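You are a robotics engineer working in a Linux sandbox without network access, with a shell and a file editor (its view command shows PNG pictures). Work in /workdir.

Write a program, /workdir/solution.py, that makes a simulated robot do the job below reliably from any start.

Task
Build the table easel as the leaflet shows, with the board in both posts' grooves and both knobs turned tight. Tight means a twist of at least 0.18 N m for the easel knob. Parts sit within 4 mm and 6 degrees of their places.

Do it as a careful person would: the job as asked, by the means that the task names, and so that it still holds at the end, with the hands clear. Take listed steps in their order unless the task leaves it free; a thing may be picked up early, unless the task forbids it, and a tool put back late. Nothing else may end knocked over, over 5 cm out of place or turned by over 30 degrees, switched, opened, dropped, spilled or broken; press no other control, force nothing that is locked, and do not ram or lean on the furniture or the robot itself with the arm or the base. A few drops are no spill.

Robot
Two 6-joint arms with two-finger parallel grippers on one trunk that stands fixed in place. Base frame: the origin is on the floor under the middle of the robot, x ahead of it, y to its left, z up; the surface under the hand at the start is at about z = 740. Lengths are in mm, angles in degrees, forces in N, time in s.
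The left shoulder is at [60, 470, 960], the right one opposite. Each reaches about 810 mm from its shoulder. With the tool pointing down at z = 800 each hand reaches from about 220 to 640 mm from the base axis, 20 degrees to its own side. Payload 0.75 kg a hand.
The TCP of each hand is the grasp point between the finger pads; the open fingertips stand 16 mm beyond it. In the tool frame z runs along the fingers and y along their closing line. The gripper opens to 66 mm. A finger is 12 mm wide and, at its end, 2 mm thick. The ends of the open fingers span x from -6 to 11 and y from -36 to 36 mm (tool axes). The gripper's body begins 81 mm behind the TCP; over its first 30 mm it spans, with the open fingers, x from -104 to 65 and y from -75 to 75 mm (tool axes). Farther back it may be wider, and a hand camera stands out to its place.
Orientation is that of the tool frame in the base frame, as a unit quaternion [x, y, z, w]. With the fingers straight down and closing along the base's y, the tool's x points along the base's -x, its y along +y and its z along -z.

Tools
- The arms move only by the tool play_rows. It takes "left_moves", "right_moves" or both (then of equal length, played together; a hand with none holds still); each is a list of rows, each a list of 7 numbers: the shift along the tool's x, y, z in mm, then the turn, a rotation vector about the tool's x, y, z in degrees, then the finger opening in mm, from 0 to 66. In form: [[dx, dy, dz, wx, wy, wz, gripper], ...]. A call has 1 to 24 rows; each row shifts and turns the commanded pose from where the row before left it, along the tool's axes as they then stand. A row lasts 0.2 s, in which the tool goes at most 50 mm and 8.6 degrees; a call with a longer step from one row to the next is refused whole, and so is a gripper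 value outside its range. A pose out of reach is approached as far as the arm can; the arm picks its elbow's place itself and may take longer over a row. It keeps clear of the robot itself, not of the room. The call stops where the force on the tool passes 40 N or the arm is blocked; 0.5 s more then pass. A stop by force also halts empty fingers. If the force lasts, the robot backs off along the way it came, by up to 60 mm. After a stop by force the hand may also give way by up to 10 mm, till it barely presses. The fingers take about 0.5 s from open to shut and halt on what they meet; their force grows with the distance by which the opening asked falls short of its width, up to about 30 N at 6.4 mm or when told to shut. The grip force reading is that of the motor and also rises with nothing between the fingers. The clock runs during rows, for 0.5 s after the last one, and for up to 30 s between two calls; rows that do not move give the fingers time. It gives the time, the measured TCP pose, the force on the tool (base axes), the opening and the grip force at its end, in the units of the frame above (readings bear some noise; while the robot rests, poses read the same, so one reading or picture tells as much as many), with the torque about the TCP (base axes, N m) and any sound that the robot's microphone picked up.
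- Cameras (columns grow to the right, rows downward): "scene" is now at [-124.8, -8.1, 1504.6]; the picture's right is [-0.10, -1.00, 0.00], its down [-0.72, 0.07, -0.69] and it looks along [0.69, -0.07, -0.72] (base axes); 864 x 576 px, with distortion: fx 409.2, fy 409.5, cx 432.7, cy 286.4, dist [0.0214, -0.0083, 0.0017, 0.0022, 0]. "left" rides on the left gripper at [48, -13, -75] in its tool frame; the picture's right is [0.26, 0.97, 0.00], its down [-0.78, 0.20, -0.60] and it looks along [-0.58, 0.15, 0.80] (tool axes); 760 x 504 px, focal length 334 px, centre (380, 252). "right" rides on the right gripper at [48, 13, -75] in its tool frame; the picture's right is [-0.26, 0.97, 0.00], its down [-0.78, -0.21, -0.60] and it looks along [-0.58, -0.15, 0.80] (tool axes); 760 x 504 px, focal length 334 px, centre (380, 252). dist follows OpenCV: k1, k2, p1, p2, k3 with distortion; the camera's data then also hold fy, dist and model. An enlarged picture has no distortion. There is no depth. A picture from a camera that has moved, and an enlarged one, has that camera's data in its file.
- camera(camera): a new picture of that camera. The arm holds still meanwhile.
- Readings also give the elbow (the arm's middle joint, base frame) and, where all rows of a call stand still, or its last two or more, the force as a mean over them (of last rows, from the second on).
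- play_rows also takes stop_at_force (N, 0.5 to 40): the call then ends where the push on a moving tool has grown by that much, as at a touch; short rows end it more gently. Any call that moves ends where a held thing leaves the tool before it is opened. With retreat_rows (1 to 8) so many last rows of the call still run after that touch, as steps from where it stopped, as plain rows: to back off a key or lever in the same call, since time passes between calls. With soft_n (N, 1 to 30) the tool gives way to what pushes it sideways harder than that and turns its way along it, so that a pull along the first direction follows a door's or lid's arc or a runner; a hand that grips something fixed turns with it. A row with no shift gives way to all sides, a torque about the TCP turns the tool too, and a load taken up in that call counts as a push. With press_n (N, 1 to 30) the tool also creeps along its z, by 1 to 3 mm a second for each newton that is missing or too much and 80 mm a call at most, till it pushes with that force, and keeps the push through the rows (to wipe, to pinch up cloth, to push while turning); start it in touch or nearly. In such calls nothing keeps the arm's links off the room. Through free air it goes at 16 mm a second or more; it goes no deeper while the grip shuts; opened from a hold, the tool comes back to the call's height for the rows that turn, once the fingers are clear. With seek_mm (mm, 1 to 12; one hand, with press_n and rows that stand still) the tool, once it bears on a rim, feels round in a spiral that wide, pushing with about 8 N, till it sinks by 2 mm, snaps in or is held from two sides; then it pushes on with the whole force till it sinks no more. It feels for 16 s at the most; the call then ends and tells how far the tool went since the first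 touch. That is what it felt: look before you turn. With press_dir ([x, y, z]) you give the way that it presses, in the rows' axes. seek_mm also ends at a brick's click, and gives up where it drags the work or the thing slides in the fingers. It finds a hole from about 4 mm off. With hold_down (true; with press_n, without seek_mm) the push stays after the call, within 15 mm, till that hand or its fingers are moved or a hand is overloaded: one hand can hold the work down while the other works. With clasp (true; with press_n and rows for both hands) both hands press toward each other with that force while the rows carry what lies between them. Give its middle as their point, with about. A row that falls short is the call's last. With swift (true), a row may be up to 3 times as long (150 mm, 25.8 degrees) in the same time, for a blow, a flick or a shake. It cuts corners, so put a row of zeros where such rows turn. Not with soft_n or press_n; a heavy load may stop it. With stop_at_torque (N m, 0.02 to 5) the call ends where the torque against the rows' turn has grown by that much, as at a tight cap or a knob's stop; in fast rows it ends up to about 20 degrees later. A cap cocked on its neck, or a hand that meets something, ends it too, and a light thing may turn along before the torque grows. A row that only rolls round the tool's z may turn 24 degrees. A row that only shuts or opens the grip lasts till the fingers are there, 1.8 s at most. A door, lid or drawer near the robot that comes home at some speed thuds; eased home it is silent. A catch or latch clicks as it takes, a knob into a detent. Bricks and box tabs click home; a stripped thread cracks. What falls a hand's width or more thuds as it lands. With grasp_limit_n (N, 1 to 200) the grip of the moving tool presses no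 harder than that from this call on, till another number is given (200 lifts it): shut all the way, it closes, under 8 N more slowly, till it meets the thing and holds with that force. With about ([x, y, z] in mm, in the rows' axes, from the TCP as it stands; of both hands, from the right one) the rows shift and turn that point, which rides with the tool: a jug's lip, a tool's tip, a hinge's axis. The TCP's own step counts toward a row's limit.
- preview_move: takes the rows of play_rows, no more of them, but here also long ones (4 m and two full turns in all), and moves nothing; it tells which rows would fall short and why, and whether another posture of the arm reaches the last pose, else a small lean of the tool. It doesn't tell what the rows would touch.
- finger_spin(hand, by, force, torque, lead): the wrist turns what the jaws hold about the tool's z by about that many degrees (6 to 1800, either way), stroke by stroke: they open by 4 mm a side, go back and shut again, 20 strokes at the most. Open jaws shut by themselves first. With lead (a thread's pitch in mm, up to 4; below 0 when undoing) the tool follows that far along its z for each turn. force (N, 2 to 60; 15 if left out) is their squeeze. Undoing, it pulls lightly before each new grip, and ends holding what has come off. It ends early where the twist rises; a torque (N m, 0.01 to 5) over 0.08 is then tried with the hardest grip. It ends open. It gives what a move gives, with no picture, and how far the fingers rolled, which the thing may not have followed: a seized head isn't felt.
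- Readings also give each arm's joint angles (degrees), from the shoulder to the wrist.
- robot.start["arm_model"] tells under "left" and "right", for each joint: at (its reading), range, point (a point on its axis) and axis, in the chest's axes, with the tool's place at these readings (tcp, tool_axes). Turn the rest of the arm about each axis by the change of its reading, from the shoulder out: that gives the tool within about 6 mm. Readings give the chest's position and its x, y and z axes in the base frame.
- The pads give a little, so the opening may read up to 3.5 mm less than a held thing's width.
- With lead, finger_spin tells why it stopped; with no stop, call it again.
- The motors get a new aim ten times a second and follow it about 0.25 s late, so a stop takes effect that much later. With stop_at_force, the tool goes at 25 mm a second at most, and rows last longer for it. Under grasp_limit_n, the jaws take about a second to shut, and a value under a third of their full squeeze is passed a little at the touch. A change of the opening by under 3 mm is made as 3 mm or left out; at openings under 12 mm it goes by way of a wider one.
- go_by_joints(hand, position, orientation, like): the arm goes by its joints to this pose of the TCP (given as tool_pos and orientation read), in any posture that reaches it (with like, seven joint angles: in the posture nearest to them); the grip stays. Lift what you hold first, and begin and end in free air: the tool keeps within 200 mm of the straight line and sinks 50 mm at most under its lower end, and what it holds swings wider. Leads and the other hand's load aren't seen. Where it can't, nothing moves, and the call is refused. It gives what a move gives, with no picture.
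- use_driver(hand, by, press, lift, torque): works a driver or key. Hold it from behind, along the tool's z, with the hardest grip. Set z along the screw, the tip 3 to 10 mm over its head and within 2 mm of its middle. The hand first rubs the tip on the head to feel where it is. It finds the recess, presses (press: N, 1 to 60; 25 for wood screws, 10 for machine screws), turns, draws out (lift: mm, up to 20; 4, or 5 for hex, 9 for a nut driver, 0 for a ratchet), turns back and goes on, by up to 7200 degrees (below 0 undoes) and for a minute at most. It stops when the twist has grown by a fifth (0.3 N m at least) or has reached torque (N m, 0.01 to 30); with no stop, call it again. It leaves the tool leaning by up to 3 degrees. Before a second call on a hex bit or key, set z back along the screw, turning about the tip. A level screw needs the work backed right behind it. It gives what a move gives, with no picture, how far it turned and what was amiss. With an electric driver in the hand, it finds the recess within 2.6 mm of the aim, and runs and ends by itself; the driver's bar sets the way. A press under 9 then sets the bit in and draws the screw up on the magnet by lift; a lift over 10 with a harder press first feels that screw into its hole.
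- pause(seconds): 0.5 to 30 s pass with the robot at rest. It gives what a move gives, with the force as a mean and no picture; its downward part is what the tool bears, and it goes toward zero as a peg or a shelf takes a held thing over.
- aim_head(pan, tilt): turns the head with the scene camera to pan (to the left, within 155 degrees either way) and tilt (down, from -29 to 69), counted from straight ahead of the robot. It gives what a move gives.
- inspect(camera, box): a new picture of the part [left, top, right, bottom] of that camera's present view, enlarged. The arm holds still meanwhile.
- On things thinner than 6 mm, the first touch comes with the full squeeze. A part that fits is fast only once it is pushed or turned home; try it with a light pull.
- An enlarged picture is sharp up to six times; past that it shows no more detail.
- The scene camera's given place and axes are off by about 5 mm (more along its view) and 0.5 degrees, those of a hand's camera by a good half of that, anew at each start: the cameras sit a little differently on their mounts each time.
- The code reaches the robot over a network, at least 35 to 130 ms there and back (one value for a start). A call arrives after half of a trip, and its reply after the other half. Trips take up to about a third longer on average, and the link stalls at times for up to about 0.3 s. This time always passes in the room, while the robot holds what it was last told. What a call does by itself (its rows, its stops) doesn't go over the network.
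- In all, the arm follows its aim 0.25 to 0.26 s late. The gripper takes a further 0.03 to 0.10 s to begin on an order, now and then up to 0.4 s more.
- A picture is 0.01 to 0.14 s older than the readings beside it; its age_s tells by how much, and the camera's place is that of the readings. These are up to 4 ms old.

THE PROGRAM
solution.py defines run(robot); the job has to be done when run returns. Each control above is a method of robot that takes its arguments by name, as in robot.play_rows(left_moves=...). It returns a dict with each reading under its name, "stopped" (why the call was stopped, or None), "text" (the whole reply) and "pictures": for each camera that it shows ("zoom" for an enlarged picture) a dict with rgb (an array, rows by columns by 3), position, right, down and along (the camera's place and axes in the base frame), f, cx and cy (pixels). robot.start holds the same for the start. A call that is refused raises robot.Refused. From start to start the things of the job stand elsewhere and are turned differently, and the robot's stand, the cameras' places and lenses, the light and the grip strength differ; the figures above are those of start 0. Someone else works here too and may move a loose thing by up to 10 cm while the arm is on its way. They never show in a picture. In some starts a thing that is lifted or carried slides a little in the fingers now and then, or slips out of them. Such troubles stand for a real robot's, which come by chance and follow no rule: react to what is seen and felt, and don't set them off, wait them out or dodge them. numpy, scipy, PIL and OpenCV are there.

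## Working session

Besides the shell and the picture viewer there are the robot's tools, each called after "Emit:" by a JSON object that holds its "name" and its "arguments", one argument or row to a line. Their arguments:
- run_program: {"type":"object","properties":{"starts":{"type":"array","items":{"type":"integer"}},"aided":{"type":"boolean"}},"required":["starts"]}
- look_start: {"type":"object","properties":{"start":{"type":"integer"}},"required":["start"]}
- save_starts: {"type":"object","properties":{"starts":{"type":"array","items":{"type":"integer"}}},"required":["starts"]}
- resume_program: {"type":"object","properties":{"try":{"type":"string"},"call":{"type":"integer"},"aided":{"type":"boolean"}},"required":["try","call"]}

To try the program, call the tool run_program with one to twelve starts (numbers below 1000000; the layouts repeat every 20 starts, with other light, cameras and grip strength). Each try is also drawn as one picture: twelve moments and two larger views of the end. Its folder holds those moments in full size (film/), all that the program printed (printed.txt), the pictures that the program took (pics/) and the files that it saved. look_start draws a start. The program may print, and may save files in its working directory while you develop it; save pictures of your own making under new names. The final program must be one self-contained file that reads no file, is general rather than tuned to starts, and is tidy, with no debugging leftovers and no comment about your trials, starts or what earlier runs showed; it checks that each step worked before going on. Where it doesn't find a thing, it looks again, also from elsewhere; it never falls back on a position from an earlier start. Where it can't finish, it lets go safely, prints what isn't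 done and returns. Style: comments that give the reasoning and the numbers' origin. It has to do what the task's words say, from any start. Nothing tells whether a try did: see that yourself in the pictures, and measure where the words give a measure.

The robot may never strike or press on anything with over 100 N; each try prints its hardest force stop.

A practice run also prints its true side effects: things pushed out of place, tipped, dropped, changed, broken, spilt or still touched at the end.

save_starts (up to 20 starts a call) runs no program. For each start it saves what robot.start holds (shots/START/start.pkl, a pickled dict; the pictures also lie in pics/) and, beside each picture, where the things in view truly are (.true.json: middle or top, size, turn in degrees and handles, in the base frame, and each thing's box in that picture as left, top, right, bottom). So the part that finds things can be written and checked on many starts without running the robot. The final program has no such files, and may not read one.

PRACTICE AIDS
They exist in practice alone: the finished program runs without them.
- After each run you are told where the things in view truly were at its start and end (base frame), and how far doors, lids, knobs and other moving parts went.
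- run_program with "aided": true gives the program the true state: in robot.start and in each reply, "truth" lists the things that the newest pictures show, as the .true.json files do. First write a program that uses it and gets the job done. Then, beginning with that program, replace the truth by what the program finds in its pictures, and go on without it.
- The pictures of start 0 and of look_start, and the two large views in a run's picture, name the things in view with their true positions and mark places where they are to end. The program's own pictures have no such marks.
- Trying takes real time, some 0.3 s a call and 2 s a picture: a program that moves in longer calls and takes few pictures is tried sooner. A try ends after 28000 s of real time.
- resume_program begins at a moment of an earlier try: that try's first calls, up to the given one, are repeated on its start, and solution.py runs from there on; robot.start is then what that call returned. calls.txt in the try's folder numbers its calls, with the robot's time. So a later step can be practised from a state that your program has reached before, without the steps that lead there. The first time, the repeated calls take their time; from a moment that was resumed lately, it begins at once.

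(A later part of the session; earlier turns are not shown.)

```bash
cd /workdir; cat src/60_eyes.py
```

```text
# ---------------------------------------------------------------------------
# What is known of the room, and how it is found and kept up to date.
# ---------------------------------------------------------------------------

KIT = dict(tray=2, base=1, board=1, roll=1, rail=1, post=2, fork=2, cup=2, knob=2)
WORK_AREA = ((180, -700), (720, 700))      # what the hands can reach of the table
FIRM = 0.4      # of a thing that is where it should be, about twice this share of edges is found; of others half
SOUND = 0.66    # the same for all the things in a picture together, when the camera is where it should be


def turns(axis, count, first=np.eye(4)):
    return [turn(axis, 360 * k / count) @ first for k in range(count)]


# The ways each thing can rest, that of the kit as delivered first. Those that share a silhouette
# form a group, listed with the turn after which that silhouette repeats.
RESTS = dict(
    tray=[(180, [np.eye(4)])],
    base=[(180, turns(Z, 2))],
    board=[(180, [turn(X, -90)])],
    roll=[(180, [turn(Y, 90)])],
    rail=[(180, [np.eye(4)]), (180, [turn(X, 90)])],
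    post=[(180, [r for roll in turns(Z, 4) for r in turns(Z, 2, turn(Y, -90) @ roll)]), (90, turns(Z, 4))],
    fork=[(180, turns(Z, 2, turn(X, -90))), (180, turns(Z, 2, turn(Y, 90))), (180, [np.eye(4), turn(X, 180)])],
    cup=[(1, [np.eye(4)]), (1, [turn(X, 180)]), (180, turns(Z, 2, turn(Y, 90)))],
    knob=[(1, [turn(Z, a) @ up for up in (np.eye(4), turn(X, 180)) for a in (0, 20, 40)]), (180, turns(Z, 2, turn(Y, 90))),
          (360, [turn(Y, 50)])])        # on the rims of its hub and its head
# Turned in these ways, a thing fills the same outline: only a stud, a groove, a notch or holes tell them apart.
TWINS = dict(base=turns(Z, 2), fork=turns(Y, 2), post=[flip @ spin for flip in turns(Y, 2) for spin in turns(Z, 4)])


def resting(shape, rotation):
    """The pose with this rotation that has the shape's middle over the origin and its lowest point on z = 0."""
    centred = rotation @ shift(*-shape.middle)
    return shift(0, 0, -apply(centred, shape.corners)[:, 2].min()) @ centred


def middle(body):
    return apply(body.pose, body.shape.middle)


def corners(body):
    return apply(body.pose, body.shape.corners)


def covers(body, point, margin=0.0):
    """Whether a point lies over a flat, oblong body."""
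    local = apply(inverse(body.pose), [*point[:2], TABLE])
    return bool(np.all(np.abs(local[:2]) < body.shape.corners[:, :2].max(0) + margin))


Trial = namedtuple("Trial", "score found support firmness local bounds")


class Room:
    def __init__(self, robot):
        self.robot = robot
        self.arms = [Arm(robot, hand) for hand in SIDE]
        self.head = Body("head")
        self.things, self.lost, self.unseen = [], [], []
        self.near_edge = None

    @property
    def base(self):
        return next(thing for thing in self.things + self.lost if thing.name == "base")

    def all(self, kind):
        return [thing for thing in self.things if thing.name == kind]

    def holder(self, thing):
        return next((arm for arm in self.arms if arm.held is thing), None)

    def bodies(self):
        return self.things + [body for arm in self.arms for body in arm.bodies]

    # -- pictures

    def fit_camera(self, arm):
        """The hand's camera sits some mm off its stated place; the fingers in its picture tell by how much."""
        picture = self.robot.camera(camera=arm.hand)["pictures"][arm.hand]
        arm.balance = white_balance(picture["rgb"])
        arm.camera.local = inverse(forward(arm.side, arm.q)) @ stated_pose(picture)
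        arm.camera.allow(2.5, 0.3)
        Fit([View(picture, arm.camera)], arm.fingers, [arm.camera])

    def hand_view(self, arm):
        return View(self.robot.camera(camera=arm.hand)["pictures"][arm.hand], arm.camera, balance=arm.balance)

    def face_table(self):
        self.robot.aim_head(pan=0, tilt=52)         # from 750 mm above the table and 550 mm short of its middle
        picture = self.robot.camera(camera="scene")["pictures"]["scene"]
        self.whole = View(picture, self.head, stated_pose(picture))
        left, top, right, bottom = self.box(cuboid(*zip(*WORK_AREA), [TABLE]), 0)
        self.balance = white_balance(picture["rgb"][top:bottom, left:right])

    def box(self, points, margin):
        """The part of the scene camera's picture round these points, in its shape and enlarged six times at most."""
        pixels, depth = self.whole.project(points)
        size = self.whole.size
        spare = margin * self.whole.focal[0] / depth.mean()
        extent = size * np.clip(((np.ptp(pixels, axis=0) + 2 * spare) / size).max(), 1 / 6, 1)
        corner = np.clip((pixels.min(0) + pixels.max(0) - extent) / 2, 0, size - extent)
        return [int(v) for v in (*corner, *(corner + extent))]

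    def scene_view(self, points, margin=30):
        picture = self.robot.inspect(camera="scene", box=self.box(points, margin))["pictures"]["zoom"]
        return View(picture, self.head, stated_pose(picture), self.balance)

    def wide_view(self):
        return self.scene_view(cuboid(*zip(*WORK_AREA), [TABLE]), 0)

    # -- following what is known

    def fit(self, views, arms=()):
        """Fits all parts, and the hands that took pictures, to these views."""
        fingers = [finger for arm in arms for finger in arm.fingers]
        return Fit(views, self.parts() + fingers, self.parts() + [arm.tool for arm in arms], self.bodies())

    def look(self, arms, spots=(), wanted=()):
        """Takes a picture from each of these hands and an enlarged one round each group of points, and learns
        from them where things are and how the arms are off. The `wanted` things have to show where expected."""
        views = [self.hand_view(arm) for arm in arms] + [self.scene_view(points) for points in spots]
        for arm in arms:
            arm.before_look()
        fit, still = self.fit(views, arms), [part for part in self.parts() if not self.holder(part)]
        adrift = [(arm, view) for arm, view in zip(arms, views) if fit.support(still, [view]) < SOUND]
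        if adrift:
            trace_fit(fit, "adrift")
            fit.undo()
            for arm, view in adrift:
                self.relocate(arm, view, [t.body for t in fit.traces if t.view is view and t.body in still])
            fit = self.fit(views, arms)
        astray = [thing for thing in wanted if fit.firmness(thing) < FIRM]
        if astray:
            trace_fit(fit, "astray")
            carried = any(thing.seat for thing in astray) and fit.firmness(self.base) < FIRM
            fit.undo()
            for thing in dict.fromkeys([self.base] * bool(carried) + astray):
                self.refind(thing, views)
            fit = self.fit(views, arms)
        trace_fit(fit)
        missed = [f"the {thing.name}" for thing in astray if fit.firmness(thing) < FIRM]
        if missed or not wanted and fit.support(still) < SOUND - 0.1:
            fit.undo()
            raise Trouble(f"{' or '.join(missed) or 'something'} isn't where it was expected")
        for arm in arms:
            arm.learn(fit)
        for thing in self.things:
            if fit.lengths([thing])[0] > 40:
                thing.doubt = thing.play
        return views

    def relocate(self, arm, view, things):
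        """A hand's picture doesn't match these things. If the head sees them in their places, the arm may be
        farther off than was thought. The fit is begun from all round its pose, and taken if it then matches well."""
        witness = Fit([self.wide_view()], things, things, self.bodies())
        witness.undo()
        if witness.support(things) < SOUND + 0.08:
            note("   relocate: things have moved", round(witness.support(things), 2))
            return
        expected, covariance = arm.tool.local, arm.covariance
        arm.covariance = covariance + 0.3 * np.diag(arm.SPREAD ** 2)
        arm.before_look()
        results = []
        for offset in 12 * np.r_[np.zeros((1, 3)), np.eye(3), -np.eye(3)]:
            arm.tool.local = shift(*offset) @ expected
            fit = Fit([view], things, [arm.tool], self.bodies())
            results.append((fit.score(*things), fit.support(things), arm.tool.local, fit))
        score, support, best, fit = max(results, key=lambda result: result[0])
        note("   relocate", arm.hand, round(score), round(support, 2), difference(best, expected))
        if support > SOUND + 0.08 and score > 60:
            arm.tool.local, fit.starts = best, [expected]
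            arm.learn(fit)
        else:
            arm.tool.local, arm.covariance = expected, covariance
        arm.before_look()

    def refind(self, thing, views):
        """Tries poses round the expected one: a held part slides and swings between the pads, a loose one shifts
        on its floor, and one in its seat has a little play. Its own guesses are tried too, free of its bounds,
        and for a loose part that fits poorly those in which it lies on something."""
        expected, bounds, holder = thing.local, thing.bounds, self.holder(thing)
        if holder:
            down = -holder.tool.pose[2, :3] * (1, 0, 1)
            guesses = [shift(*down * slide) @ turn(Y, swing, PINCH) @ expected
                       for slide in (-5, 0, 6, 12) for swing in (0, -7, 7, -15, 15, -25, 25)]
            spread = np.array([3, 0.5, 3, 1.5, 4, 1.5])
        else:
            centre, step = (bounds[0], 4) if thing.seat else (expected, 9)
            guesses = [expected] + [shift(x, y) @ centre for x, y in itertools.product((0, -step, step), repeat=2)]
            spread = np.array([4, 4, 2, 2, 2, 10 if thing.name == "knob" else 4])
        results = [self.trial(thing, views, guess, spread, bounds) for guess in guesses]
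        results += [result for guess in thing.guesses if (result := self.trial(thing, views, guess, spread)).support > 0.5]
        if not thing.parent and thing is not self.base and max(result.firmness for result in results) < 2 * FIRM:
            thing.local = expected
            results += self.tumble(thing, views)
        best = max(results, key=lambda result: (result.firmness >= FIRM, result.score - 15 * (result.bounds is not bounds)))
        found = best.firmness >= FIRM
        note("   refind", thing.name, found, difference(best.local, expected, thing.pivot), "free" * (best.bounds is not bounds), round(best.firmness, 2))
        thing.local, thing.bounds = (best.local, best.bounds) if found else (expected, bounds)
        thing.seat = thing.seat if thing.bounds else None
        thing.loosen(1, 1)
        return found

    def trial(self, thing, views, guess, spread, bounds=None):
        """Fits a thing from a guess that may be off by `spread`."""
        thing.local, thing.bounds = guess, bounds
        thing.confine()
        thing.doubt = np.diag(np.minimum(spread, (bounds[2] - bounds[1]) / 2 if bounds else spread) ** 2.0 + 1e-6)
        fit = Fit(views, [thing], [thing], self.bodies())
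        found, expected = fit.lengths([thing])
        return Trial(fit.score(thing), found, found / max(expected, thing.shape.radius * 3),
                     fit.firmness(thing) * (found > 20), thing.local, bounds)

    def tumble(self, thing, views):
        """Trials of a thing that has fallen on or against others. It is tipped every way, and moved along the line
        of sight till it lies on top of them. With so much freedom, only a good match that is in nothing else counts."""
        start, centre = thing.pose, middle(thing)
        sight = unit(views[-1].pose[:3, 3] - centre)
        others = placed([FURNITURE] + [other for other in self.things if other is not thing])
        tips = [np.eye(4)] + [turn(t[:3, 0], angle, centre) for angle, count in ((10, 6), (22, 10)) for t in turns(Z, count)]
        results = []
        for tip in tips:
            where = shift(*-15 * sight) @ tip @ start
            while clearance([(thing.shape, where)], others, 0) < -1:
                where = shift(*3 * sight) @ where
            results.append(self.trial(thing, views, where, np.array([5, 5, 5, 4, 4, 4])))
        for result in sorted(results, key=lambda result: -result.score)[:3]:       # ribs and cradles aren't known
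            results += [self.trial(thing, views, shift(*up * sight) @ result.local, np.full(6, 3)) for up in (0, 12)]
        return [result for result in results
                if result.firmness > 1.3 * FIRM and clearance([(thing.shape, result.local)], others, 0) > -5]

    def turned_over(self, thing, views, margin):
        """Tries a thing's twins at one and the same pose, so that only their differences count, and takes the one
        that is better by `margin` mm of edge. Gives whether that is another than was thought."""
        own, doubt, bounds, centre = thing.local, thing.doubt, thing.bounds, shift(*thing.shape.middle)
        twins = [own @ centre @ twin @ inverse(centre) for twin in TWINS.get(thing.name, [np.eye(4)])]
        results = [self.trial(thing, views, twin, np.zeros(6)) for twin in twins]
        best = max(results, key=lambda result: result.score)
        turned = best.score > results[0].score + 2 * margin and best.found > results[0].found + margin
        note("   twins", thing.name, [(round(r.score), round(r.found)) for r in results], turned)
        thing.local, thing.doubt, thing.bounds = (best.local, doubt, None) if turned else (own, doubt, bounds)
        thing.seat = thing.seat if thing.bounds else None
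        return turned

    def stands(self, thing, views, length=0.0):
        """Whether these views show a thing just where it is thought to be, with at least so many mm of its edges."""
        fit = Fit(views, [thing], [thing], self.bodies())
        there = fit.firmness(thing) >= FIRM and fit.lengths([thing])[0] >= length
        if not there:
            fit.undo()
        return there

    def review(self):
        """With the arms out of the way: what isn't where it was thought to be is looked for anew.
        The base comes first, since the parts in it go with it."""
        wide = self.wide_view()
        for tray in self.all("tray"):
            self.follow_tray(tray, wide)
        fit = self.fit([wide])
        trace_fit(fit)
        doubtful = [part for part in self.parts()
                    if not self.holder(part) and (part.guesses or fit.firmness(part) < 1.5 * FIRM)]
        fit.undo()      # the wide picture is too coarse to improve on the closer ones
        self.unseen = []
        for part in sorted(doubtful, key=lambda part: part.name != "base"):
            if self.base in self.lost and self.base in part.lineage():
                continue
            views = [self.scene_view(corners(part))]
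            for guess in part.guesses:
                points = apply(part.pose @ inverse(part.local) @ guess, part.shape.corners)
                if not any(view.shows(points).all() for view in views):
                    views.append(self.scene_view(points))
            if not self.refind(part, views):
                self.lose(part, wide)
            part.guesses = []
        self.complete(wide, self.scene_view)

    def lose(self, part, wide):
        """A part that has been seen in its seat may be hidden there by glare or shade.
        It is taken to have left only if one like it turns up elsewhere."""
        note("   lost", part.name, middle(part), bool(part.seat))
        if part.seat and not part.guesses:
            found = self.search(part.name, wide, self.scene_view)
            if found and np.linalg.norm(middle(found[0]) - middle(part)) > 30:
                part.pose = found[0].pose
                part.lay(found[0].flat)
            else:
                self.unseen.append(part)
            return
        self.things.remove(part)
        self.lost.append(part)
        part.seat = None
        if part is self.base:
            self.complete(wide, self.scene_view)

    def follow_tray(self, tray, wide):
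        """A tray's pale edges are faint, so it is taken to have moved only if it fits much better elsewhere."""
        if Fit([wide], [tray], [tray], self.bodies()).support([tray]) < 0.3:
            self.things.remove(tray)
            found = self.search("tray", wide, self.scene_view)
            self.add(found[0] if found else tray)

    def missing(self):
        return [kind for kind, count in KIT.items() for _ in range(count - len(self.all(kind)))]

    def complete(self, wide, close_up):
        """Looks for all that is missing; for what was lost, first where it was last seen.
        Gives the views in which things were found."""
        for thing in self.lost[:]:
            view = close_up(corners(thing))
            if view.shows(corners(thing)).all() and self.stands(thing, [view], thing.shape.radius * 2):
                self.lost.remove(thing)
                self.things.append(thing)
        views = []
        for kind in self.missing():
            if found := self.search(kind, wide, close_up):
                self.add(found[0])
                views.append(found[1])
        return views

    # -- finding things

    def floor(self, kind, point):
        """The height that a thing rests at there. The board's ribs are 12 mm high, the roll's cradle 2 mm."""
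        if kind not in ("tray", "base"):
            if any(covers(base, point) for base in self.all("base")):
                return BASE_TOP
            if any(covers(tray, point) for tray in self.all("tray")):
                return TRAY_FLOOR + dict(board=12, roll=2).get(kind, 0)
        return TABLE

    def area(self):
        """The trays stand a little in from the table's near edge; its wooden front lies nearer than they."""
        if self.near_edge is None and len(self.all("tray")) == 2:
            self.near_edge = min(corners(tray)[:, 0].min() for tray in self.all("tray"))
        return ((self.near_edge - 12, WORK_AREA[0][1]), WORK_AREA[1]) if self.near_edge else WORK_AREA

    def parts(self):
        return [thing for thing in self.things if thing.name != "tray"]

    def candidates(self, kind, wide, close_up):
        """Things of this kind, lying flat, that might explain a patch of its colour in the view `wide`.
        Each comes with the share of its edges that its closer view bears out; an unusual way to rest counts less."""
        shape, eye = SHAPES[kind], wide.pose[:3, 3]
        for group, (period, rotations) in enumerate(RESTS[kind]):
            rest = resting(shape, rotations[0])
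            usual = TABLE if kind in ("tray", "base") else TRAY_FLOOR + 12 * (kind == "board")
            lift = apply(rest, shape.middle)[2]
            for _, x, y, angle in sightings(wide, shape, rest, usual, period, self.area(), self.things)[:6]:
                ray = np.array([x, y, usual + lift]) - eye
                spot = eye + ray * (BASE_TOP + lift - eye[2]) / ray[2]
                floor = self.floor(kind, spot if self.floor(kind, spot) == BASE_TOP else (x, y))
                spot = eye + ray * (floor + lift - eye[2]) / ray[2]
                place = shift(*spot[:2], floor) @ turn(Z, angle)
                view = close_up(apply(place @ rest, shape.corners))
                tests = [self.test(kind, place @ resting(shape, rotation), view) for rotation in rotations]
                _, support, thing = max(tests, key=lambda test: test[0])
                self.turned_over(thing, [view], 0)
                ray = middle(thing) - view.pose[:3, 3]
                thing.pose = shift(*ray * (floor + lift - middle(thing)[2]) / ray[2]) @ thing.pose      # back on its floor
                thing.lay()
                note("   cand", kind, group, np.round([_, x, y, angle], 2), np.round(support, 2))
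                yield support - 0.05 * bool(group), thing, view

    def search(self, kind, wide, close_up):
        """Looks for one more thing of this kind; `close_up` gives a view of some points. Gives the thing and its view,
        or None. Of a thing that lies flat some nine tenths of the edges are found; one that was lost may lie tipped."""
        results, fallen = [], kind != "base" and any(thing.name == kind for thing in self.lost)
        for result in self.candidates(kind, wide, close_up):
            results.append(result)
            if result[0] > (0.85 if fallen else 0.7):
                break
        else:
            for _, thing, view in sorted(results, key=lambda result: -result[0])[:4] if fallen else ():
                tipped = Body(kind, thing.shape, thing.local)
                tipped.allow(0, 0, thing.shape.middle)
                if trials := self.tumble(tipped, [view]):
                    best = max(trials, key=lambda trial: trial.score)
                    tipped.local = best.local
                    self.turned_over(tipped, [view], 0)
                    tipped.lay(flat=False)
                    note("   tipped", kind, middle(tipped), round(best.support, 2))
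                    results.append((best.support - 0.08, tipped, view))
        support, thing, view = max(results, key=lambda result: result[0], default=(0, None, None))
        return (thing, view) if support > (0.35 if kind == "tray" else 0.5) else None

    def add(self, found):
        """A thing that was lost keeps its body, so that whatever is attached to it follows."""
        thing = next((thing for thing in self.lost if thing.name == found.name), found)
        if thing is not found:
            self.lost.remove(thing)
            note("   found", thing.name, middle(found), found.pose[2, :3])
            thing.pose = found.pose
            thing.lay(found.flat)
        self.things.append(thing)

    def test(self, kind, where, view):
        """How well a thing fits near this pose: its score, the share of its edges that is found, and its body.
        The camera's place is least sure along its view, by a hundredth, so in a second fit the thing may go that way."""
        thing = Body(kind, SHAPES[kind], where)
        thing.allow((6, 6, 0), (0, 0, 12 if kind == "knob" else 5), thing.shape.middle)
        Fit([view], [thing], [thing], self.bodies())
        sight = middle(thing) - view.pose[:3, 3]
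        thing.doubt = variances((0.7, 0.7, 0), (0, 0, 0.7)) + block_diag(np.outer(sight, sight) / 100 ** 2, np.zeros((3, 3)))
        fit = Fit([view], [thing], [thing], self.bodies())
        found, expected = fit.lengths([thing])
        return fit.score(thing), found / max(expected, thing.shape.radius * 3), thing

    def take_stock(self):
        """Finds the kit. Things of known size on a level table also show how the head's camera is off."""
        self.things, self.lost, self.near_edge = [], [], None
        wide = self.wide_view()
        views = self.complete(wide, self.scene_view)
        self.head.allow((5, 5, 7), 0.5, wide.pose[:3, 3])
        for things, free in ((self.parts(), [self.head]), (self.all("tray"), [])):
            for thing in things:
                thing.doubt = variances((8, 8, 0), (0, 0, 3))
            if things:
                Fit(views, things, things + free, self.bodies())
        for thing in self.things:
            thing.doubt = thing.play
        self.near_edge = None       # to be taken anew from the trays as they are now known
```

```bash
cd /workdir; cat src/70_plan.py
```

```text
# ---------------------------------------------------------------------------
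# Planning: room to move, ways between postures, and the choice of hand and grasp.
# ---------------------------------------------------------------------------

STANDOFF = 40.0     # from here the fingers go straight in
HOVER = 14.0        # a part is first held this far over the rim that it is to enter
SPIN_STANDOFF = 28.0        # over the knobs the arms have little height to spare
STROKE = 155.0      # the wrist rolls from this far back to this far on
TIGHT = 1.0         # the least clearance that a plan may have
# A square foot has 0.5 mm of play in its hole, less than the arm can be aimed to. Tilted, its lowest corner dips
# into the hole from 3 mm off, is drawn into the hole's corner, and stays there while the part is set upright.
# Each step: mm along the diagonal past the hole's corner, mm over the rim, share of the tilt.
CORNER_FIRST = ((-5, 5, 1), (-5, 2, 1), (-5, -2.8, 1), (5, -2.8, 1), (5, -5, 0.55), (5, -7.5, 0.2), (2, -12, 0))
FEET = dict(post=(11, 11, 0), fork=(17, 6, 0))
# The play of a part in its place, as shifts and turns along the base's axes. A post leans by the play of its foot
# over the socket's depth, and takes board, rail and knobs along. Heights have a mm more for the pictures' errors.
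PLAY = dict(fork=(0.6, 0.6, 1, 3, 3, 2), post=(0.6, 0.6, 1.3, 2.2, 2.2, 2.5), roll=(3, 2, 1.3, 180, 0.6, 1),
            board=(2, 1.5, 1.3, 2.2, 0.6, 0.8), rail=(6, 6, 1.3, 2.5, 0.6, 3), knob=(6, 6, 1.3, 4, 4, 180),
            cup=(1, 1, 1.3, 1.5, 1.5, 180))
# The turns about its own axes after which a part lies just as well.
SPINS = dict(fork=turns(Z, 2), post=turns(Z, 4), rail=turns(X, 2), cup=turns(Z, 16), knob=turns(Z, 12))
# The table, and the robot's own platform, which ends 115 mm ahead of the shoulders.
FURNITURE = Body("furniture", block_shape(cuboid((150, 900), (-900, 900), (TABLE - 60, TABLE)),
                                          cuboid((-300, 175), (-620, 620), (TABLE, 836))))
WALL_SHAPE = block_shape(cuboid((0, 300), (-700, 700), (TABLE, TABLE + 290)))


def clearance(movers, obstacles, enough=30.0):
    """The least distance between two lists of (shape, pose), or `enough` if that is less."""
    least = enough
    for shape, where in movers:
        centre = apply(where, shape.middle)
        for other, there in obstacles:
            if np.linalg.norm(centre - apply(there, other.middle)) > shape.radius + other.radius + least:
                continue
            relative = inverse(there) @ where
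            for a, b, t in ((shape, other, relative), (other, shape, inverse(relative))):
                points, near = apply(t, a.skin), apply(t, a.middle)
                for solid in b.solids:
                    if solid.distance(near) < a.radius + least:
                        least = min(least, solid.distance(points).min())
    return least


def hand_at(arm, tool, opening):
    return [(arm.tool.shape, tool)] + [(f.shape, tool @ shift(0, s * opening / 2)) for f, s in zip(arm.fingers, (-1, 1))]


def limbs_at(arm, q):
    return [(limb.shape, where) for limb, where in zip(arm.limbs, arm.limb_poses(q))]


def strain(q):
    """What speaks against a posture: a straight elbow or wrist, where small moves take large turns,
    and joints near their stops."""
    to_stop = np.minimum(q - JOINT_LOW, JOINT_HIGH - q).min()
    return 12 * ramp(q[2], 50, 20) ** 2 + 14 * ramp(abs(q[4]), 28, 6) ** 2 + 6 * ramp(to_stop, 20, 3) + abs(q[3]) / 45


def pinches(kind):
    """Where a part may be gripped: (point, closing axis, width, what speaks against it), in its own axes."""
    if kind == "fork":
        return ([((0, 0, z), X, 34, abs(z - 46) / 5) for z in (12, 26, 38, 46, 54)]
                + [((0, 0, z), Y, 12, 1 + abs(z - 42) / 5) for z in (34, 42)])
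    if kind == "post":      # near the middle its weight twists it least; the top is for a hand from above
        return [((0, 0, z), axis, 22, max((z - 95) / 25, (100 - z) / 8) + against)
                for z in (65, 100, 112, 124, 136, 148, 160) for axis, against in ((Y, 0), (X, 1))]
    if kind == "rail":
        return [((x, 0, 0), axis, width, abs(x) / 6) for x in (-40, -15, 0, 15, 40) for axis, width in ((Y, 24), (Z, 12))]
    if kind == "roll":
        return [((0, 0, z), t[:3, 0], 42, abs(z) / 4) for z in (-30, -12, 0, 12, 30) for t in turns(Z, 24)[:12]]
    if kind == "cup":
        return [((0, 0, z), t[:3, 0], 44, abs(z - 38) / 8) for z in (38, 44) for t in turns(Z, 16)[:8]]
    if kind == "knob":
        return [((0, 0, KNOB_GRIP), t[:3, 1], 33, 0) for t in turns(Z, 12)[:6]]


class Grasp:
    """The tool's pose in a part's frame, with the fingers closing along `axis` on `point`."""

    def __init__(self, point, axis, approach, width, cost=0.0, spare=14, leeway=2.0):
        self.local = frame(approach, np.cross(axis, approach), point) @ shift(*-PINCH)
        self.point, self.axis, self.width, self.cost = np.array(point, float), axis, width, cost
        self.opening, self.leeway = min(width + spare, 66), leeway
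        self.standoff, self.extra_rise = STANDOFF, 0

    def holds(self, opening):
        """The pads give by 3.5 mm at most."""
        return opening > max(1.0, self.width - 4.5)

    def fits(self, opening):
        """Wider than this, the fingers have caught something else too. `leeway` is for a part taken askew."""
        return self.holds(opening) and opening < self.width + self.leeway

    def approach(self, where):
        """The tool's poses from the standoff to the grasp on a part at this pose."""
        return [where @ self.local @ shift(0, 0, -back) for back in (self.standoff, STANDOFF / 2, 0)]


class Scoop(Grasp):
    """The board lies on ribs, and the hand is too wide to take it level. So the hand, wide open and sloping
    as little as it can, slides its lower finger under a long edge. That finger lifts the edge as it closes."""
    BITE = 18.0       # of the board between the fingers: at a slope of 30 degrees that fills the gap under it

    def __init__(self, edge, offset, skew, side, slope):
        inward = turn(Y, skew)[:3, :3] @ (-edge * Z)
        self.rim = np.array([offset, 0, edge * BOARD_HEIGHT / 2])
        super().__init__(self.rim + inward * (self.BITE - FINGER_TIP + PINCH[2]), side * Y, inward, 4,
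                         abs(offset) / 6 + abs(skew) / 10 + (slope - 22) / 1.5, spare=62, leeway=8)
        self.edge, self.slope = edge, slope
        self.extra_rise = BOARD_HEIGHT * np.sin(np.radians(slope)) - self.opening / 2

    def approach(self, where):
        """Down to the floor before the edge, and in under it."""
        out, rim = where[:3, 2] * self.edge, apply(where, self.rim)
        tool = turn(np.cross(out, Z), self.slope, rim) @ where @ self.local
        # The board is 4 mm thick, and at the bite the finger's face has fallen back by 1.5 mm.
        under = shift(0, 0, -1.5) @ tool @ shift(0, np.sign(tool[2, 1]) * (self.opening / 2 + 1.5))
        before = shift(*(self.BITE + 8) * out) @ under
        return [shift(0, 0, STANDOFF) @ before, before, under]


def grasps(kind, where, spare=14):
    """The grasps with the fingers closing as level as can be, and not from below, on a part at this pose.
    The fingers open by `spare` mm more than it is wide. On a thin part they are raised to keep 1.5 mm off the floor."""
    if kind == "board":
        return [Scoop(*choice) for choice in
                itertools.product((-1, 1), range(-28, 29, 14), range(-45, 46, 9), (-1, 1), (24, 27, 30, 33, 37))]
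    found = []
    up = where[2, :3]
    floor = (SHAPES[kind].corners @ up).min()
    level = max(0.14, min(abs(axis @ up) for _, axis, _, _ in pinches(kind)) + 0.02)
    for point, axis, width, cost in pinches(kind):
        if abs(axis @ up) < level:
            steepest = -unit(up - axis * (axis @ up))
            for tilt, side in itertools.product(range(-90, 91, 5 if kind == "fork" else 10), (-1, 1)):
                approach = turn(axis, tilt)[:3, :3] @ steepest
                below = (FINGER_TIP - PINCH[2]) * np.cos(np.radians(tilt)) + 5 * abs(np.sin(np.radians(tilt)))
                lift = max(0, floor + 1.5 + below - up @ point)
                found.append(Grasp(point + lift * up, side * axis, approach, width, cost + lift / 3 + abs(tilt) / 40,
                                   min(spare, 12) if kind == "fork" else spare))
                # A post taken end-on reaches deep into the hand, which has to start from beyond it.
                x, _, z = apply(inverse(found[-1].local), SHAPES[kind].skin).T
                found[-1].standoff = max(STANDOFF, FINGER_TIP + 12 - z[np.abs(x - PINCH[0]) < 22].min(initial=0))
    return found


def spin_pose(knob, x):
    """The tool's pose for spinning a knob. The pads' middle lies 3.5 mm off the wrist's axis; 1.5 mm of that
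    are granted to them, lest they squeeze the knob out, and the soft arm follows the wobble."""
    return frame(-Z, x, apply(knob.pose, (0, 0, KNOB_GRIP))) @ shift(-1.5, 0, -PINCH[2])


class Goal:
    """A place for a part: its pose in `parent`, how far it slides in from above, the points that go in first,
    the turns that leave it the same, and the goals `under` it."""

    def __init__(self, title, kind, parent, local, depth, tips=((0, 0, 0),), alike=(np.eye(4),), under=()):
        self.title, self.kind, self.parent, self.local = title, kind, parent, local
        self.depth, self.alike, self.under = depth, alike, under
        self.tips = np.array(tips, float)
        self.hover = depth + (STUD_LENGTH + 8 if kind == "board" else HOVER)     # the board comes in over the studs
        self.bite = min(3, depth / 2)       # so deep in, a part has surely passed the rim
        self.seated, self.tight, self.turns = None, kind != "knob", 0.0

    @property
    def part(self):
        """What has been seen to sit here."""
        return self.seated if self.seated and self.seated.seat is self and not self.seated.guesses else None

    @property
    def done(self):
        return bool(self.part and self.tight)

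    def supports(self):
        return [goal.part for goal in self.under if goal.part] or [self.parent]

    def bounds(self, where):
        """For a part near this pose: its place in the base's frame, and its play. A knob may be anywhere on its thread."""
        play = np.array(PLAY[self.kind], float)
        thread = THREAD_LENGTH * np.eye(6)[2] * (self.kind == "knob" and self.depth > 0)
        return inverse(self.parent.pose) @ self.nearest(where), -play - thread, play

    def pivot(self, anchor):
        return apply(inverse(anchor) @ self.local, self.tips.mean(0))

    def met_by(self, part, base):
        anchor, low, high = self.bounds(part.pose)
        step = difference(inverse(base.pose) @ part.pose, anchor, self.pivot(anchor))
        return np.all((step > low - 1) & (step < high + 1))

    def seat(self, part, base):
        part.attach(base)
        part.seat, part.bounds, self.seated = self, self.bounds(part.pose), part
        part.allow(0.25, 0.3, self.pivot(part.bounds[0]))
        part.confine()
        for tip in self.tips_of(part.pose) if self.kind in ("rail", "knob") and self.depth else ():
            post = min(self.parent.posts(), key=lambda post: np.linalg.norm(middle(post) - tip), default=None)
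            if post:
                part.ties.append((apply(inverse(part.pose), tip), post, apply(inverse(post.pose), tip) * Z))
                post.loosen(0, 1)

    def resting(self, where):
        """The pose that a part takes when it is let go near `where`."""
        return self.nearest(where)

    def poses(self):
        place = self.parent.pose @ self.local
        return [place @ same for same in self.alike]

    def nearest(self, where):
        """The pose here that is most like `where`; a round part keeps its spin."""
        end = max(self.poses(), key=lambda end: np.sum(end[:3, :3] * where[:3, :3]))
        return end @ turn(Z, rotvec(inverse(end) @ where)[2]) if self.kind in ("roll", "cup", "knob") else end

    def marks(self):
        """Where the tips belong."""
        return apply(self.parent.pose @ self.local, self.tips)

    def tips_of(self, where):
        """Where they are on a part at this pose."""
        return apply(where @ inverse(self.nearest(where)), self.marks())

    def miss(self, where):
        return self.tips_of(where) - self.marks()


class Berth(Goal):
    """A spot where a part is put down for the time being. Let go there, it sinks into the pose `rest`."""

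    def __init__(self, kind, where, rest=None, alike=(np.eye(4),)):
        super().__init__("tray", kind, FURNITURE, where, 0, [SHAPES[kind].middle], alike)
        self.rest = rest

    def supports(self):
        return []

    def seat(self, part, base):
        part.lay()

    def resting(self, where):
        return self.nearest(where) if self.rest is None else self.rest


Taking = namedtuple("Taking", "cost arm grasp posture room")       # `room` is worked out only when it is called
Plan = namedtuple("Plan", "cost arm part grasp start goal end arrival")


class Planner:
    def __init__(self, room):
        self.room = room
        self.lot = np.random.default_rng(0)
        self.whim = 0.0     # how much chance adds to a plan's cost, so that what failed isn't just repeated

    def obstacles(self, arm, without=()):
        """Beyond the trays stands the leaflet, 265 mm high; a wall there keeps the hands off it."""
        far = max((corners(tray)[:, 0].max() for tray in self.room.all("tray")), default=WORK_AREA[1][0] - 150)
        wall = (WALL_SHAPE, shift(far + 15))
        others = [body for other in self.room.arms if other is not arm for body in other.bodies]
        return [wall] + placed(body for body in self.room.things + others + [FURNITURE] if body not in without)

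    def way(self, arm, goal):
        """Postures through which the arm gets to `goal` by its joints. Where it can't go straight, it is
        raised at the shoulder or folded at the elbow on the way; failing that, detours are drawn by lot.
        The way keeps 25 mm from everything. Its ends have less, and it leaves them as steeply as it can."""
        obstacles = self.obstacles(arm, [arm.held])
        outposts = np.r_[[PINCH], apply(arm.held.local, arm.held.shape.corners) if arm.held else np.zeros((0, 3))]

        def room_at(q):
            tool = arm.model(q)
            load = [(arm.held.shape, tool @ arm.held.local)] if arm.held else []
            return clearance(hand_at(arm, tool, arm.opening) + limbs_at(arm, q) + load, obstacles, 25)

        ends = [(apply(arm.model(q), outposts), room_at(q)) for q in (arm.q, goal)]
        known = {}

        def free(a, b, slack, slope):
            count = int(np.abs(b - a) @ (10, 10, 8, 5, 6, 3) / 22) + 2     # mm that the hand goes for a degree
            for share in sorted(np.arange(1, count + 1) / count, key=lambda s: abs(s - 0.5)):
                q = a + (b - a) * share
                if q.tobytes() not in known:
< truncated lines 283-294 >
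...60)]]
            return [[]] + [run for run in (arm.trace(run, q) for run in runs) if run]

        lifts = [size * np.array(way) for size in (7, 14, 24, 36) for way in ((0, -1, 0, 0, 1, 0), (0, -1.3, 0.8, 0, 0.5, 0))]
        detours = []
        for out, back in itertools.product(escapes(arm.q), escapes(goal)):
            a, b = [arm.q, *out][-1], [goal, *back][-1]
            middles = [[]] + [vias for lift in lifts for vias in ([a + lift], [b + lift], [a + lift, b + lift])]
            middles += [[a + u, (a + b) / 2 + lifts[-1] + self.lot.normal(0, (15, 10, 15, 30, 25, 30)), b + v]
                        for u, v in self.lot.choice(lifts, (8, 2))]
            detours += [[arm.q, *out, *vias, *back, goal] for vias in middles]
        detours.sort(key=lambda path: np.abs(np.diff(path, axis=0)).sum() + 25 * len(path))
        for paths in (detours[:80], detours[80:]):
            for steepness, path in itertools.product(((8, 0.5), (25, 0.25), (120, 0.25)), paths):
                if all(free(a, b, *steepness) for a, b in zip(path, path[1:])):
                    return path[1:]
        raise Trouble(f"no free way for the {arm.hand} arm")

    def reach(self, arm, tools):
        """The least strain with which the arm goes through these poses, and its posture at the first."""
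        best = (np.inf, None)
        for q in arm.postures(tools[0], 4):
            path = arm.trace(tools, q, 4)
            if path and np.abs(np.diff(path, axis=0)).max() < 45:
                best = min(best, (max(map(strain, path)), q), key=lambda b: b[0])
        return best

    def room_for(self, arm, q, tools, opening, obstacles):
        """Clearance of the hand on a run of poses. The fingertips are well known and may come nearer."""
        least = np.inf
        for tool, q in zip(tools, arm.trace(tools, q)):
            hand = hand_at(arm, tool, opening)
            least = min(least, clearance(hand[:1] + limbs_at(arm, q), obstacles, 14) - 4, clearance(hand[1:], obstacles, 8) + 2)
            if least < TIGHT - 3:
                break
        return least

    def unseen(self, arm, tool, points):
        """The share of these points that lie outside the picture of the hand's camera."""
        x, y, z = apply(inverse(tool @ arm.camera.local), points).T
        return np.mean((np.abs(x) > 1.05 * z) | (np.abs(y) > 0.7 * z))

    def screened(self, arm, tool, opening, points):
        """The share of the room round these points that the hand hides from the head's camera."""
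        around = np.vstack([point + extrude(circle(8, count=6), 0, 8) for point in points])
        return hidden(around, self.room.whole.pose[:3, 3], hand_at(arm, tool, opening)).mean()

    def over(self, arm, goal, tool):
        """The tool's pose that holds a part over its place. A board that has swung in the fingers
        may put that out of reach; it then leans toward the robot about its lower edge."""
        above = shift(0, 0, goal.hover) @ tool
        if goal.kind != "board" or not goal.depth or not arm.held:
            return above
        edge = goal.parent.pose[:3, 0], goal.marks().mean(0) + goal.hover * Z
        leaning = {lean: turn(edge[0], lean, edge[1]) @ above for lean in (0, 5, 10)}
        return leaning[min(leaning, key=lambda lean: lean + min(map(strain, arm.postures(leaning[lean], 4)), default=np.inf))]

    def setting(self, arm, goal, grasp, tool):
        """The tool's poses from over the goal down to it and back off it."""
        heights = (goal.depth + 6, goal.depth / 2) if goal.kind == "board" else (goal.depth / 2,)
        return [self.over(arm, goal, tool), *[shift(0, 0, height) @ tool for height in heights], tool,
                tool @ shift(0, 0, -grasp.standoff / 2), tool @ shift(0, 0, -grasp.standoff)]

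    def retreat(self, arm, far):
        """The roomiest way to back the open fingers off what they held: along them, rising more or less."""
        here, obstacles, options = arm.tool.pose, self.obstacles(arm), []
        for back, up in itertools.product((far, 0.6 * far, 0.25 * far), (0, 12, 25, 45)):
            tools = [shift(0, 0, up * share) @ here @ shift(0, 0, -back * share) for share in (0.3, 0.6, 1)]
            if back + up >= 0.6 * far and arm.trace(tools, arm.q, 2):
                least = np.mean([self.room_for(arm, arm.q, [tool], arm.opening, obstacles) for tool in tools])
                options.append((min(least, 5) + (back - up / 3) / 15, tools[-1]))
        return max(options, key=lambda option: option[0], default=(0, here))[1]

    def leaning(self, arm, goal, signs, tilt):
        """The tool's poses that bring a square foot into its hole by one corner, and that corner in the tool's axes."""
        rim = shift(0, 0, goal.depth) @ goal.nearest(arm.held.pose)
        corner, out = apply(rim, np.multiply(FEET[goal.kind], signs)), rim[:3, :3] @ unit(signs)
        upright = rim @ inverse(arm.held.local)
        return ([shift(*along * out + up * Z) @ turn(np.cross(Z, out), share * tilt, corner) @ upright
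                 for along, up, share in CORNER_FIRST], apply(inverse(upright), corner))

    def leanings(self, arm, goal):
        """The corners and tilts that the arm has reach and room for, the easiest first."""
        found, obstacles = [], self.obstacles(arm, [arm.held])
        for signs in itertools.product((-1, 1), (-1, 1), [0]) if goal.kind in FEET and goal.depth else ():
            for tilt in (20, 14):
                tools = self.leaning(arm, goal, signs, tilt)[0]
                path = arm.trace(tools, arm.q, 3)
                if path and self.room_for(arm, arm.q, tools, arm.opening, obstacles) > TIGHT:
                    found.append((max(map(strain, path)) + np.abs(path[0] - arm.q).max() / 8 - tilt, signs, tilt))
                    break
        return [choice[1:] for choice in sorted(found)]

    def takings(self, part, start, rise, options):
        """Those of these grasps with which a hand can take a part from the pose `start` and lift it so far."""
        found = []
        for arm, grasp in itertools.product(self.room.arms, options):
            tools = grasp.approach(start)
            tools.append(shift(0, 0, rise + grasp.extra_rise) @ tools[-1])
            cost, q = self.reach(arm, tools)
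            if q is not None:
                room = functools.cache(functools.partial(self.room_to_take, arm, q, tools, grasp, part))
                found.append(Taking(grasp.cost + cost, arm, grasp, q, room))
        return found

    def room_to_take(self, arm, q, tools, grasp, part):
        """The fingers have to pass the part itself too, and a tray's rim mustn't lie between them and it."""
        obstacles = self.obstacles(arm, [part])
        if clearance(hand_at(arm, grasp.local, grasp.opening), [(part.shape, np.eye(4))]) < 2.5:
            return -np.inf
        shut = [] if isinstance(grasp, Scoop) else hand_at(arm, tools[2], grasp.width + 2)[1:]
        return min(self.room_for(arm, q, tools, grasp.opening, obstacles), clearance(shut, obstacles, 8) + 2)

    def transfer(self, part, takings, goal):
        """The best plan to bring a part to a goal after one of these takings."""
        plans, tried, held = [], {}, bool(self.room.holder(part))
        for taking, end in itertools.product(takings, goal.poses()):
            arm, tool = taking.arm, end @ taking.grasp.local
            if tool[2, 2] < 0.1 + 0.3 * held:
                key = arm, (tool.round(1) + 0).tobytes()    # on a round part many grasps and turns come to the same
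                if key not in tried:
                    cost, q = self.reach(arm, self.setting(arm, goal, taking.grasp, tool))
                    tried[key] = cost + 4 * self.unseen(arm, tool, goal.marks()), q
                cost, q = tried[key]
                if q is not None:
                    cost += taking.cost + self.whim * self.lot.random()
                    plans.append((Plan(cost, arm, part, taking.grasp, taking.posture, goal, end, q), taking))
        best = None
        needed = TIGHT - 3 * held       # once the part is in the hand, the margins may be used up
        for plan, taking in sorted(plans, key=lambda pair: pair[0].cost):
            if best and plan.cost >= best.cost:
                break
            arm, grasp = plan.arm, plan.grasp
            least, tool = taking.room(), plan.end @ grasp.local
            if least > needed:
                tools = self.setting(arm, goal, grasp, tool)
                least = min(least, self.room_for(arm, plan.arrival, tools, grasp.opening, self.obstacles(arm, [part])))
            if least > needed:
                screened = self.screened(arm, shift(0, 0, goal.depth + 6) @ tool, grasp.width, goal.marks() + goal.depth * Z)
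                plan = plan._replace(cost=plan.cost + 6 * ramp(least, 8, TIGHT) ** 2 + 3 * screened)
                best = min(best or plan, plan, key=lambda plan: plan.cost)
        return best

    def delivery(self, arm, goal):
        """The plan for a part as it now lies in the hand."""
        arm.grasp.local = inverse(arm.held.local)
        return self.transfer(arm.held, [Taking(0, arm, arm.grasp, arm.q, lambda: np.inf)], goal)

    def berths(self, part, lying=False):
        """Free spots on the trays, the nearest first and 100 mm apart, where a part can rest as it was delivered,
        or a round one `lying` on its side, turned in any way. The board needs its ribs, and the roll its cradle."""
        if part.name not in SPINS:
            return []
        others = placed(thing for thing in self.room.things if thing is not part)
        rest = resting(part.shape, turn(Y, 90) if lying else RESTS[part.name][0][1][0])
        headings = turns(Z, 8) if lying or part.name not in ("cup", "knob") else [np.eye(4)]
        spots = [tray.pose @ shift(x, y, TRAY_FLOOR - TABLE) for tray in self.room.all("tray")
                 for x in range(-120, 121, 30) for y in range(-90, 91, 30)]
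        spots.sort(key=lambda spot: gap(spot, part.pose)[0])
        found = []
        for spin in headings:
            taken = []
            for where in (spot @ spin @ rest for spot in spots):
                if (all(gap(where, other)[0] > 100 for other in taken)
                        and clearance([(part.shape, shift(0, 0, 13) @ where)], others, 13) > 12):
                    taken.append(where)
            found += taken[:4]
        found.sort(key=lambda where: gap(where, part.pose, part.shape.middle)[0])
        return [Berth(part.name, where, alike=SPINS[part.name]) for where in found]

    def spinning(self, knob):
        """The arm that best reaches a knob from straight above, and its posture there with the wrist wound back."""
        options = []
        for arm in self.room.arms:
            tools = [shift(0, 0, up) @ spin_pose(knob, -X) for up in (SPIN_STANDOFF, 0)]
            cost, q = self.reach(arm, tools)
            if q is not None:
                options.append((cost, arm, np.r_[q[:5], -STROKE]))
        if not options:
            raise Trouble("no hand reaches the knob from above")
        return min(options, key=lambda option: option[0])[1:]

    def wall_run(self, arm, wall, path, within, back):
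        """The tool's poses that hold a wall of the base along its path, after and before one 40 mm off it.
        The hand leans `back` from the posts by about so many degrees, and further to keep its wrist `within` so many
        mm of the shoulder: freely along the wall, since the pads pivot on it, and a little across it, since they taper."""
        along, across = np.radians(list(itertools.product(range(-50, 51, 2), range(-10, 11, 2)))).T
        leaning = unit(np.outer(np.tan(along), np.cross(wall.axis, Z)) + np.outer(np.tan(across), wall.axis) - Z)
        tools, liked = [], np.radians(back) * np.cross(wall.axis, Z)[1]
        for where in path:
            spot, ways = apply(where, wall.point), leaning @ where[:3, :3].T
            far = np.linalg.norm(spot - (WRIST_TO_TCP + PINCH[2]) * ways - shoulder(arm.side), axis=1) - within
            way = ways[np.argmin(np.maximum(far, 0) ** 2 + (60 * (along - liked)) ** 2 + (150 * across) ** 2)]
            tools.append(frame(way, np.cross(where[:3, :3] @ wall.axis, way), spot) @ shift(*-PINCH))
        return [tools[0] @ shift(0, 0, -STANDOFF), *tools, tools[-1] @ shift(0, 0, -STANDOFF)]

    def drag(self, base, path):
        """For each arm a grasp on the wall between a cup's recess and the base's edge, and its poses and
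        postures along the path; None if the hands can't both follow it. Where they come and go,
        each arm needs more room beside the other than while both hold on."""
        pairs, load = [], [part for part in self.room.things if part.parent is base]
        for sides in ((-1, 1), (1, -1)):
            choices = [[], []]
            for arm, side, options in zip(self.room.arms, sides, choices):
                obstacles = self.obstacles(arm, [base, *load])
                walls = (((side * 114.5, CUP_Y, -8), X, 21), ((side * CUP_X, -80.5, -8), Y, 11))
                for (point, axis, width), flip, within, back in itertools.product(
                        walls, (-1, 1), (575, 540, 480), (0, 20, 35) if load else [0]):
                    wall = Grasp(point, flip * axis, -Z, width, leeway=8)
                    tools = self.wall_run(arm, wall, path, within, back)
                    cost, q = self.reach(arm, tools)
                    if q is None:
                        continue
                    postures = arm.trace(tools, q)
                    loads = [[(part.shape, where @ part.local) for part in load] for where in (path[0], *path, path[-1])]
                    if all(self.room_for(arm, q, [tool], wall.opening, obstacles + more) > TIGHT
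                           for q, tool, more in zip(postures, tools, loads)):
                        cost += 4 * max(1 + tool[2, 2] for tool in tools) + self.whim * self.lot.random()
                        options.append((cost, wall, tools, postures))
            pairs += itertools.product(*choices)
        best, last = (np.inf, None), len(path) + 1
        for pair in sorted(pairs, key=lambda pair: pair[0][0] + pair[1][0]):
            cost, least = pair[0][0] + pair[1][0], 30
            for k in (0, last, *range(1, last, 2)):
                if least > 8 and cost + (30 - least) / 4 < best[0]:
                    hands = [hand_at(arm, tools[k], wall.opening) + limbs_at(arm, postures[k])
                             for arm, (_, wall, tools, postures) in zip(self.room.arms, pair)]
                    more = 16 * (k in (0, last))
                    least = clearance(*hands, least + more) - more
            if least > 8 and cost + (30 - least) / 4 < best[0]:
                best = (cost + (30 - least) / 4, [option[1:] for option in pair])
        note("drag", len(path), round(best[0], 1), [(o[0].point, o[2][0].round(), o[2][-1].round()) for o in best[1] or []])
        return best[1]
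```

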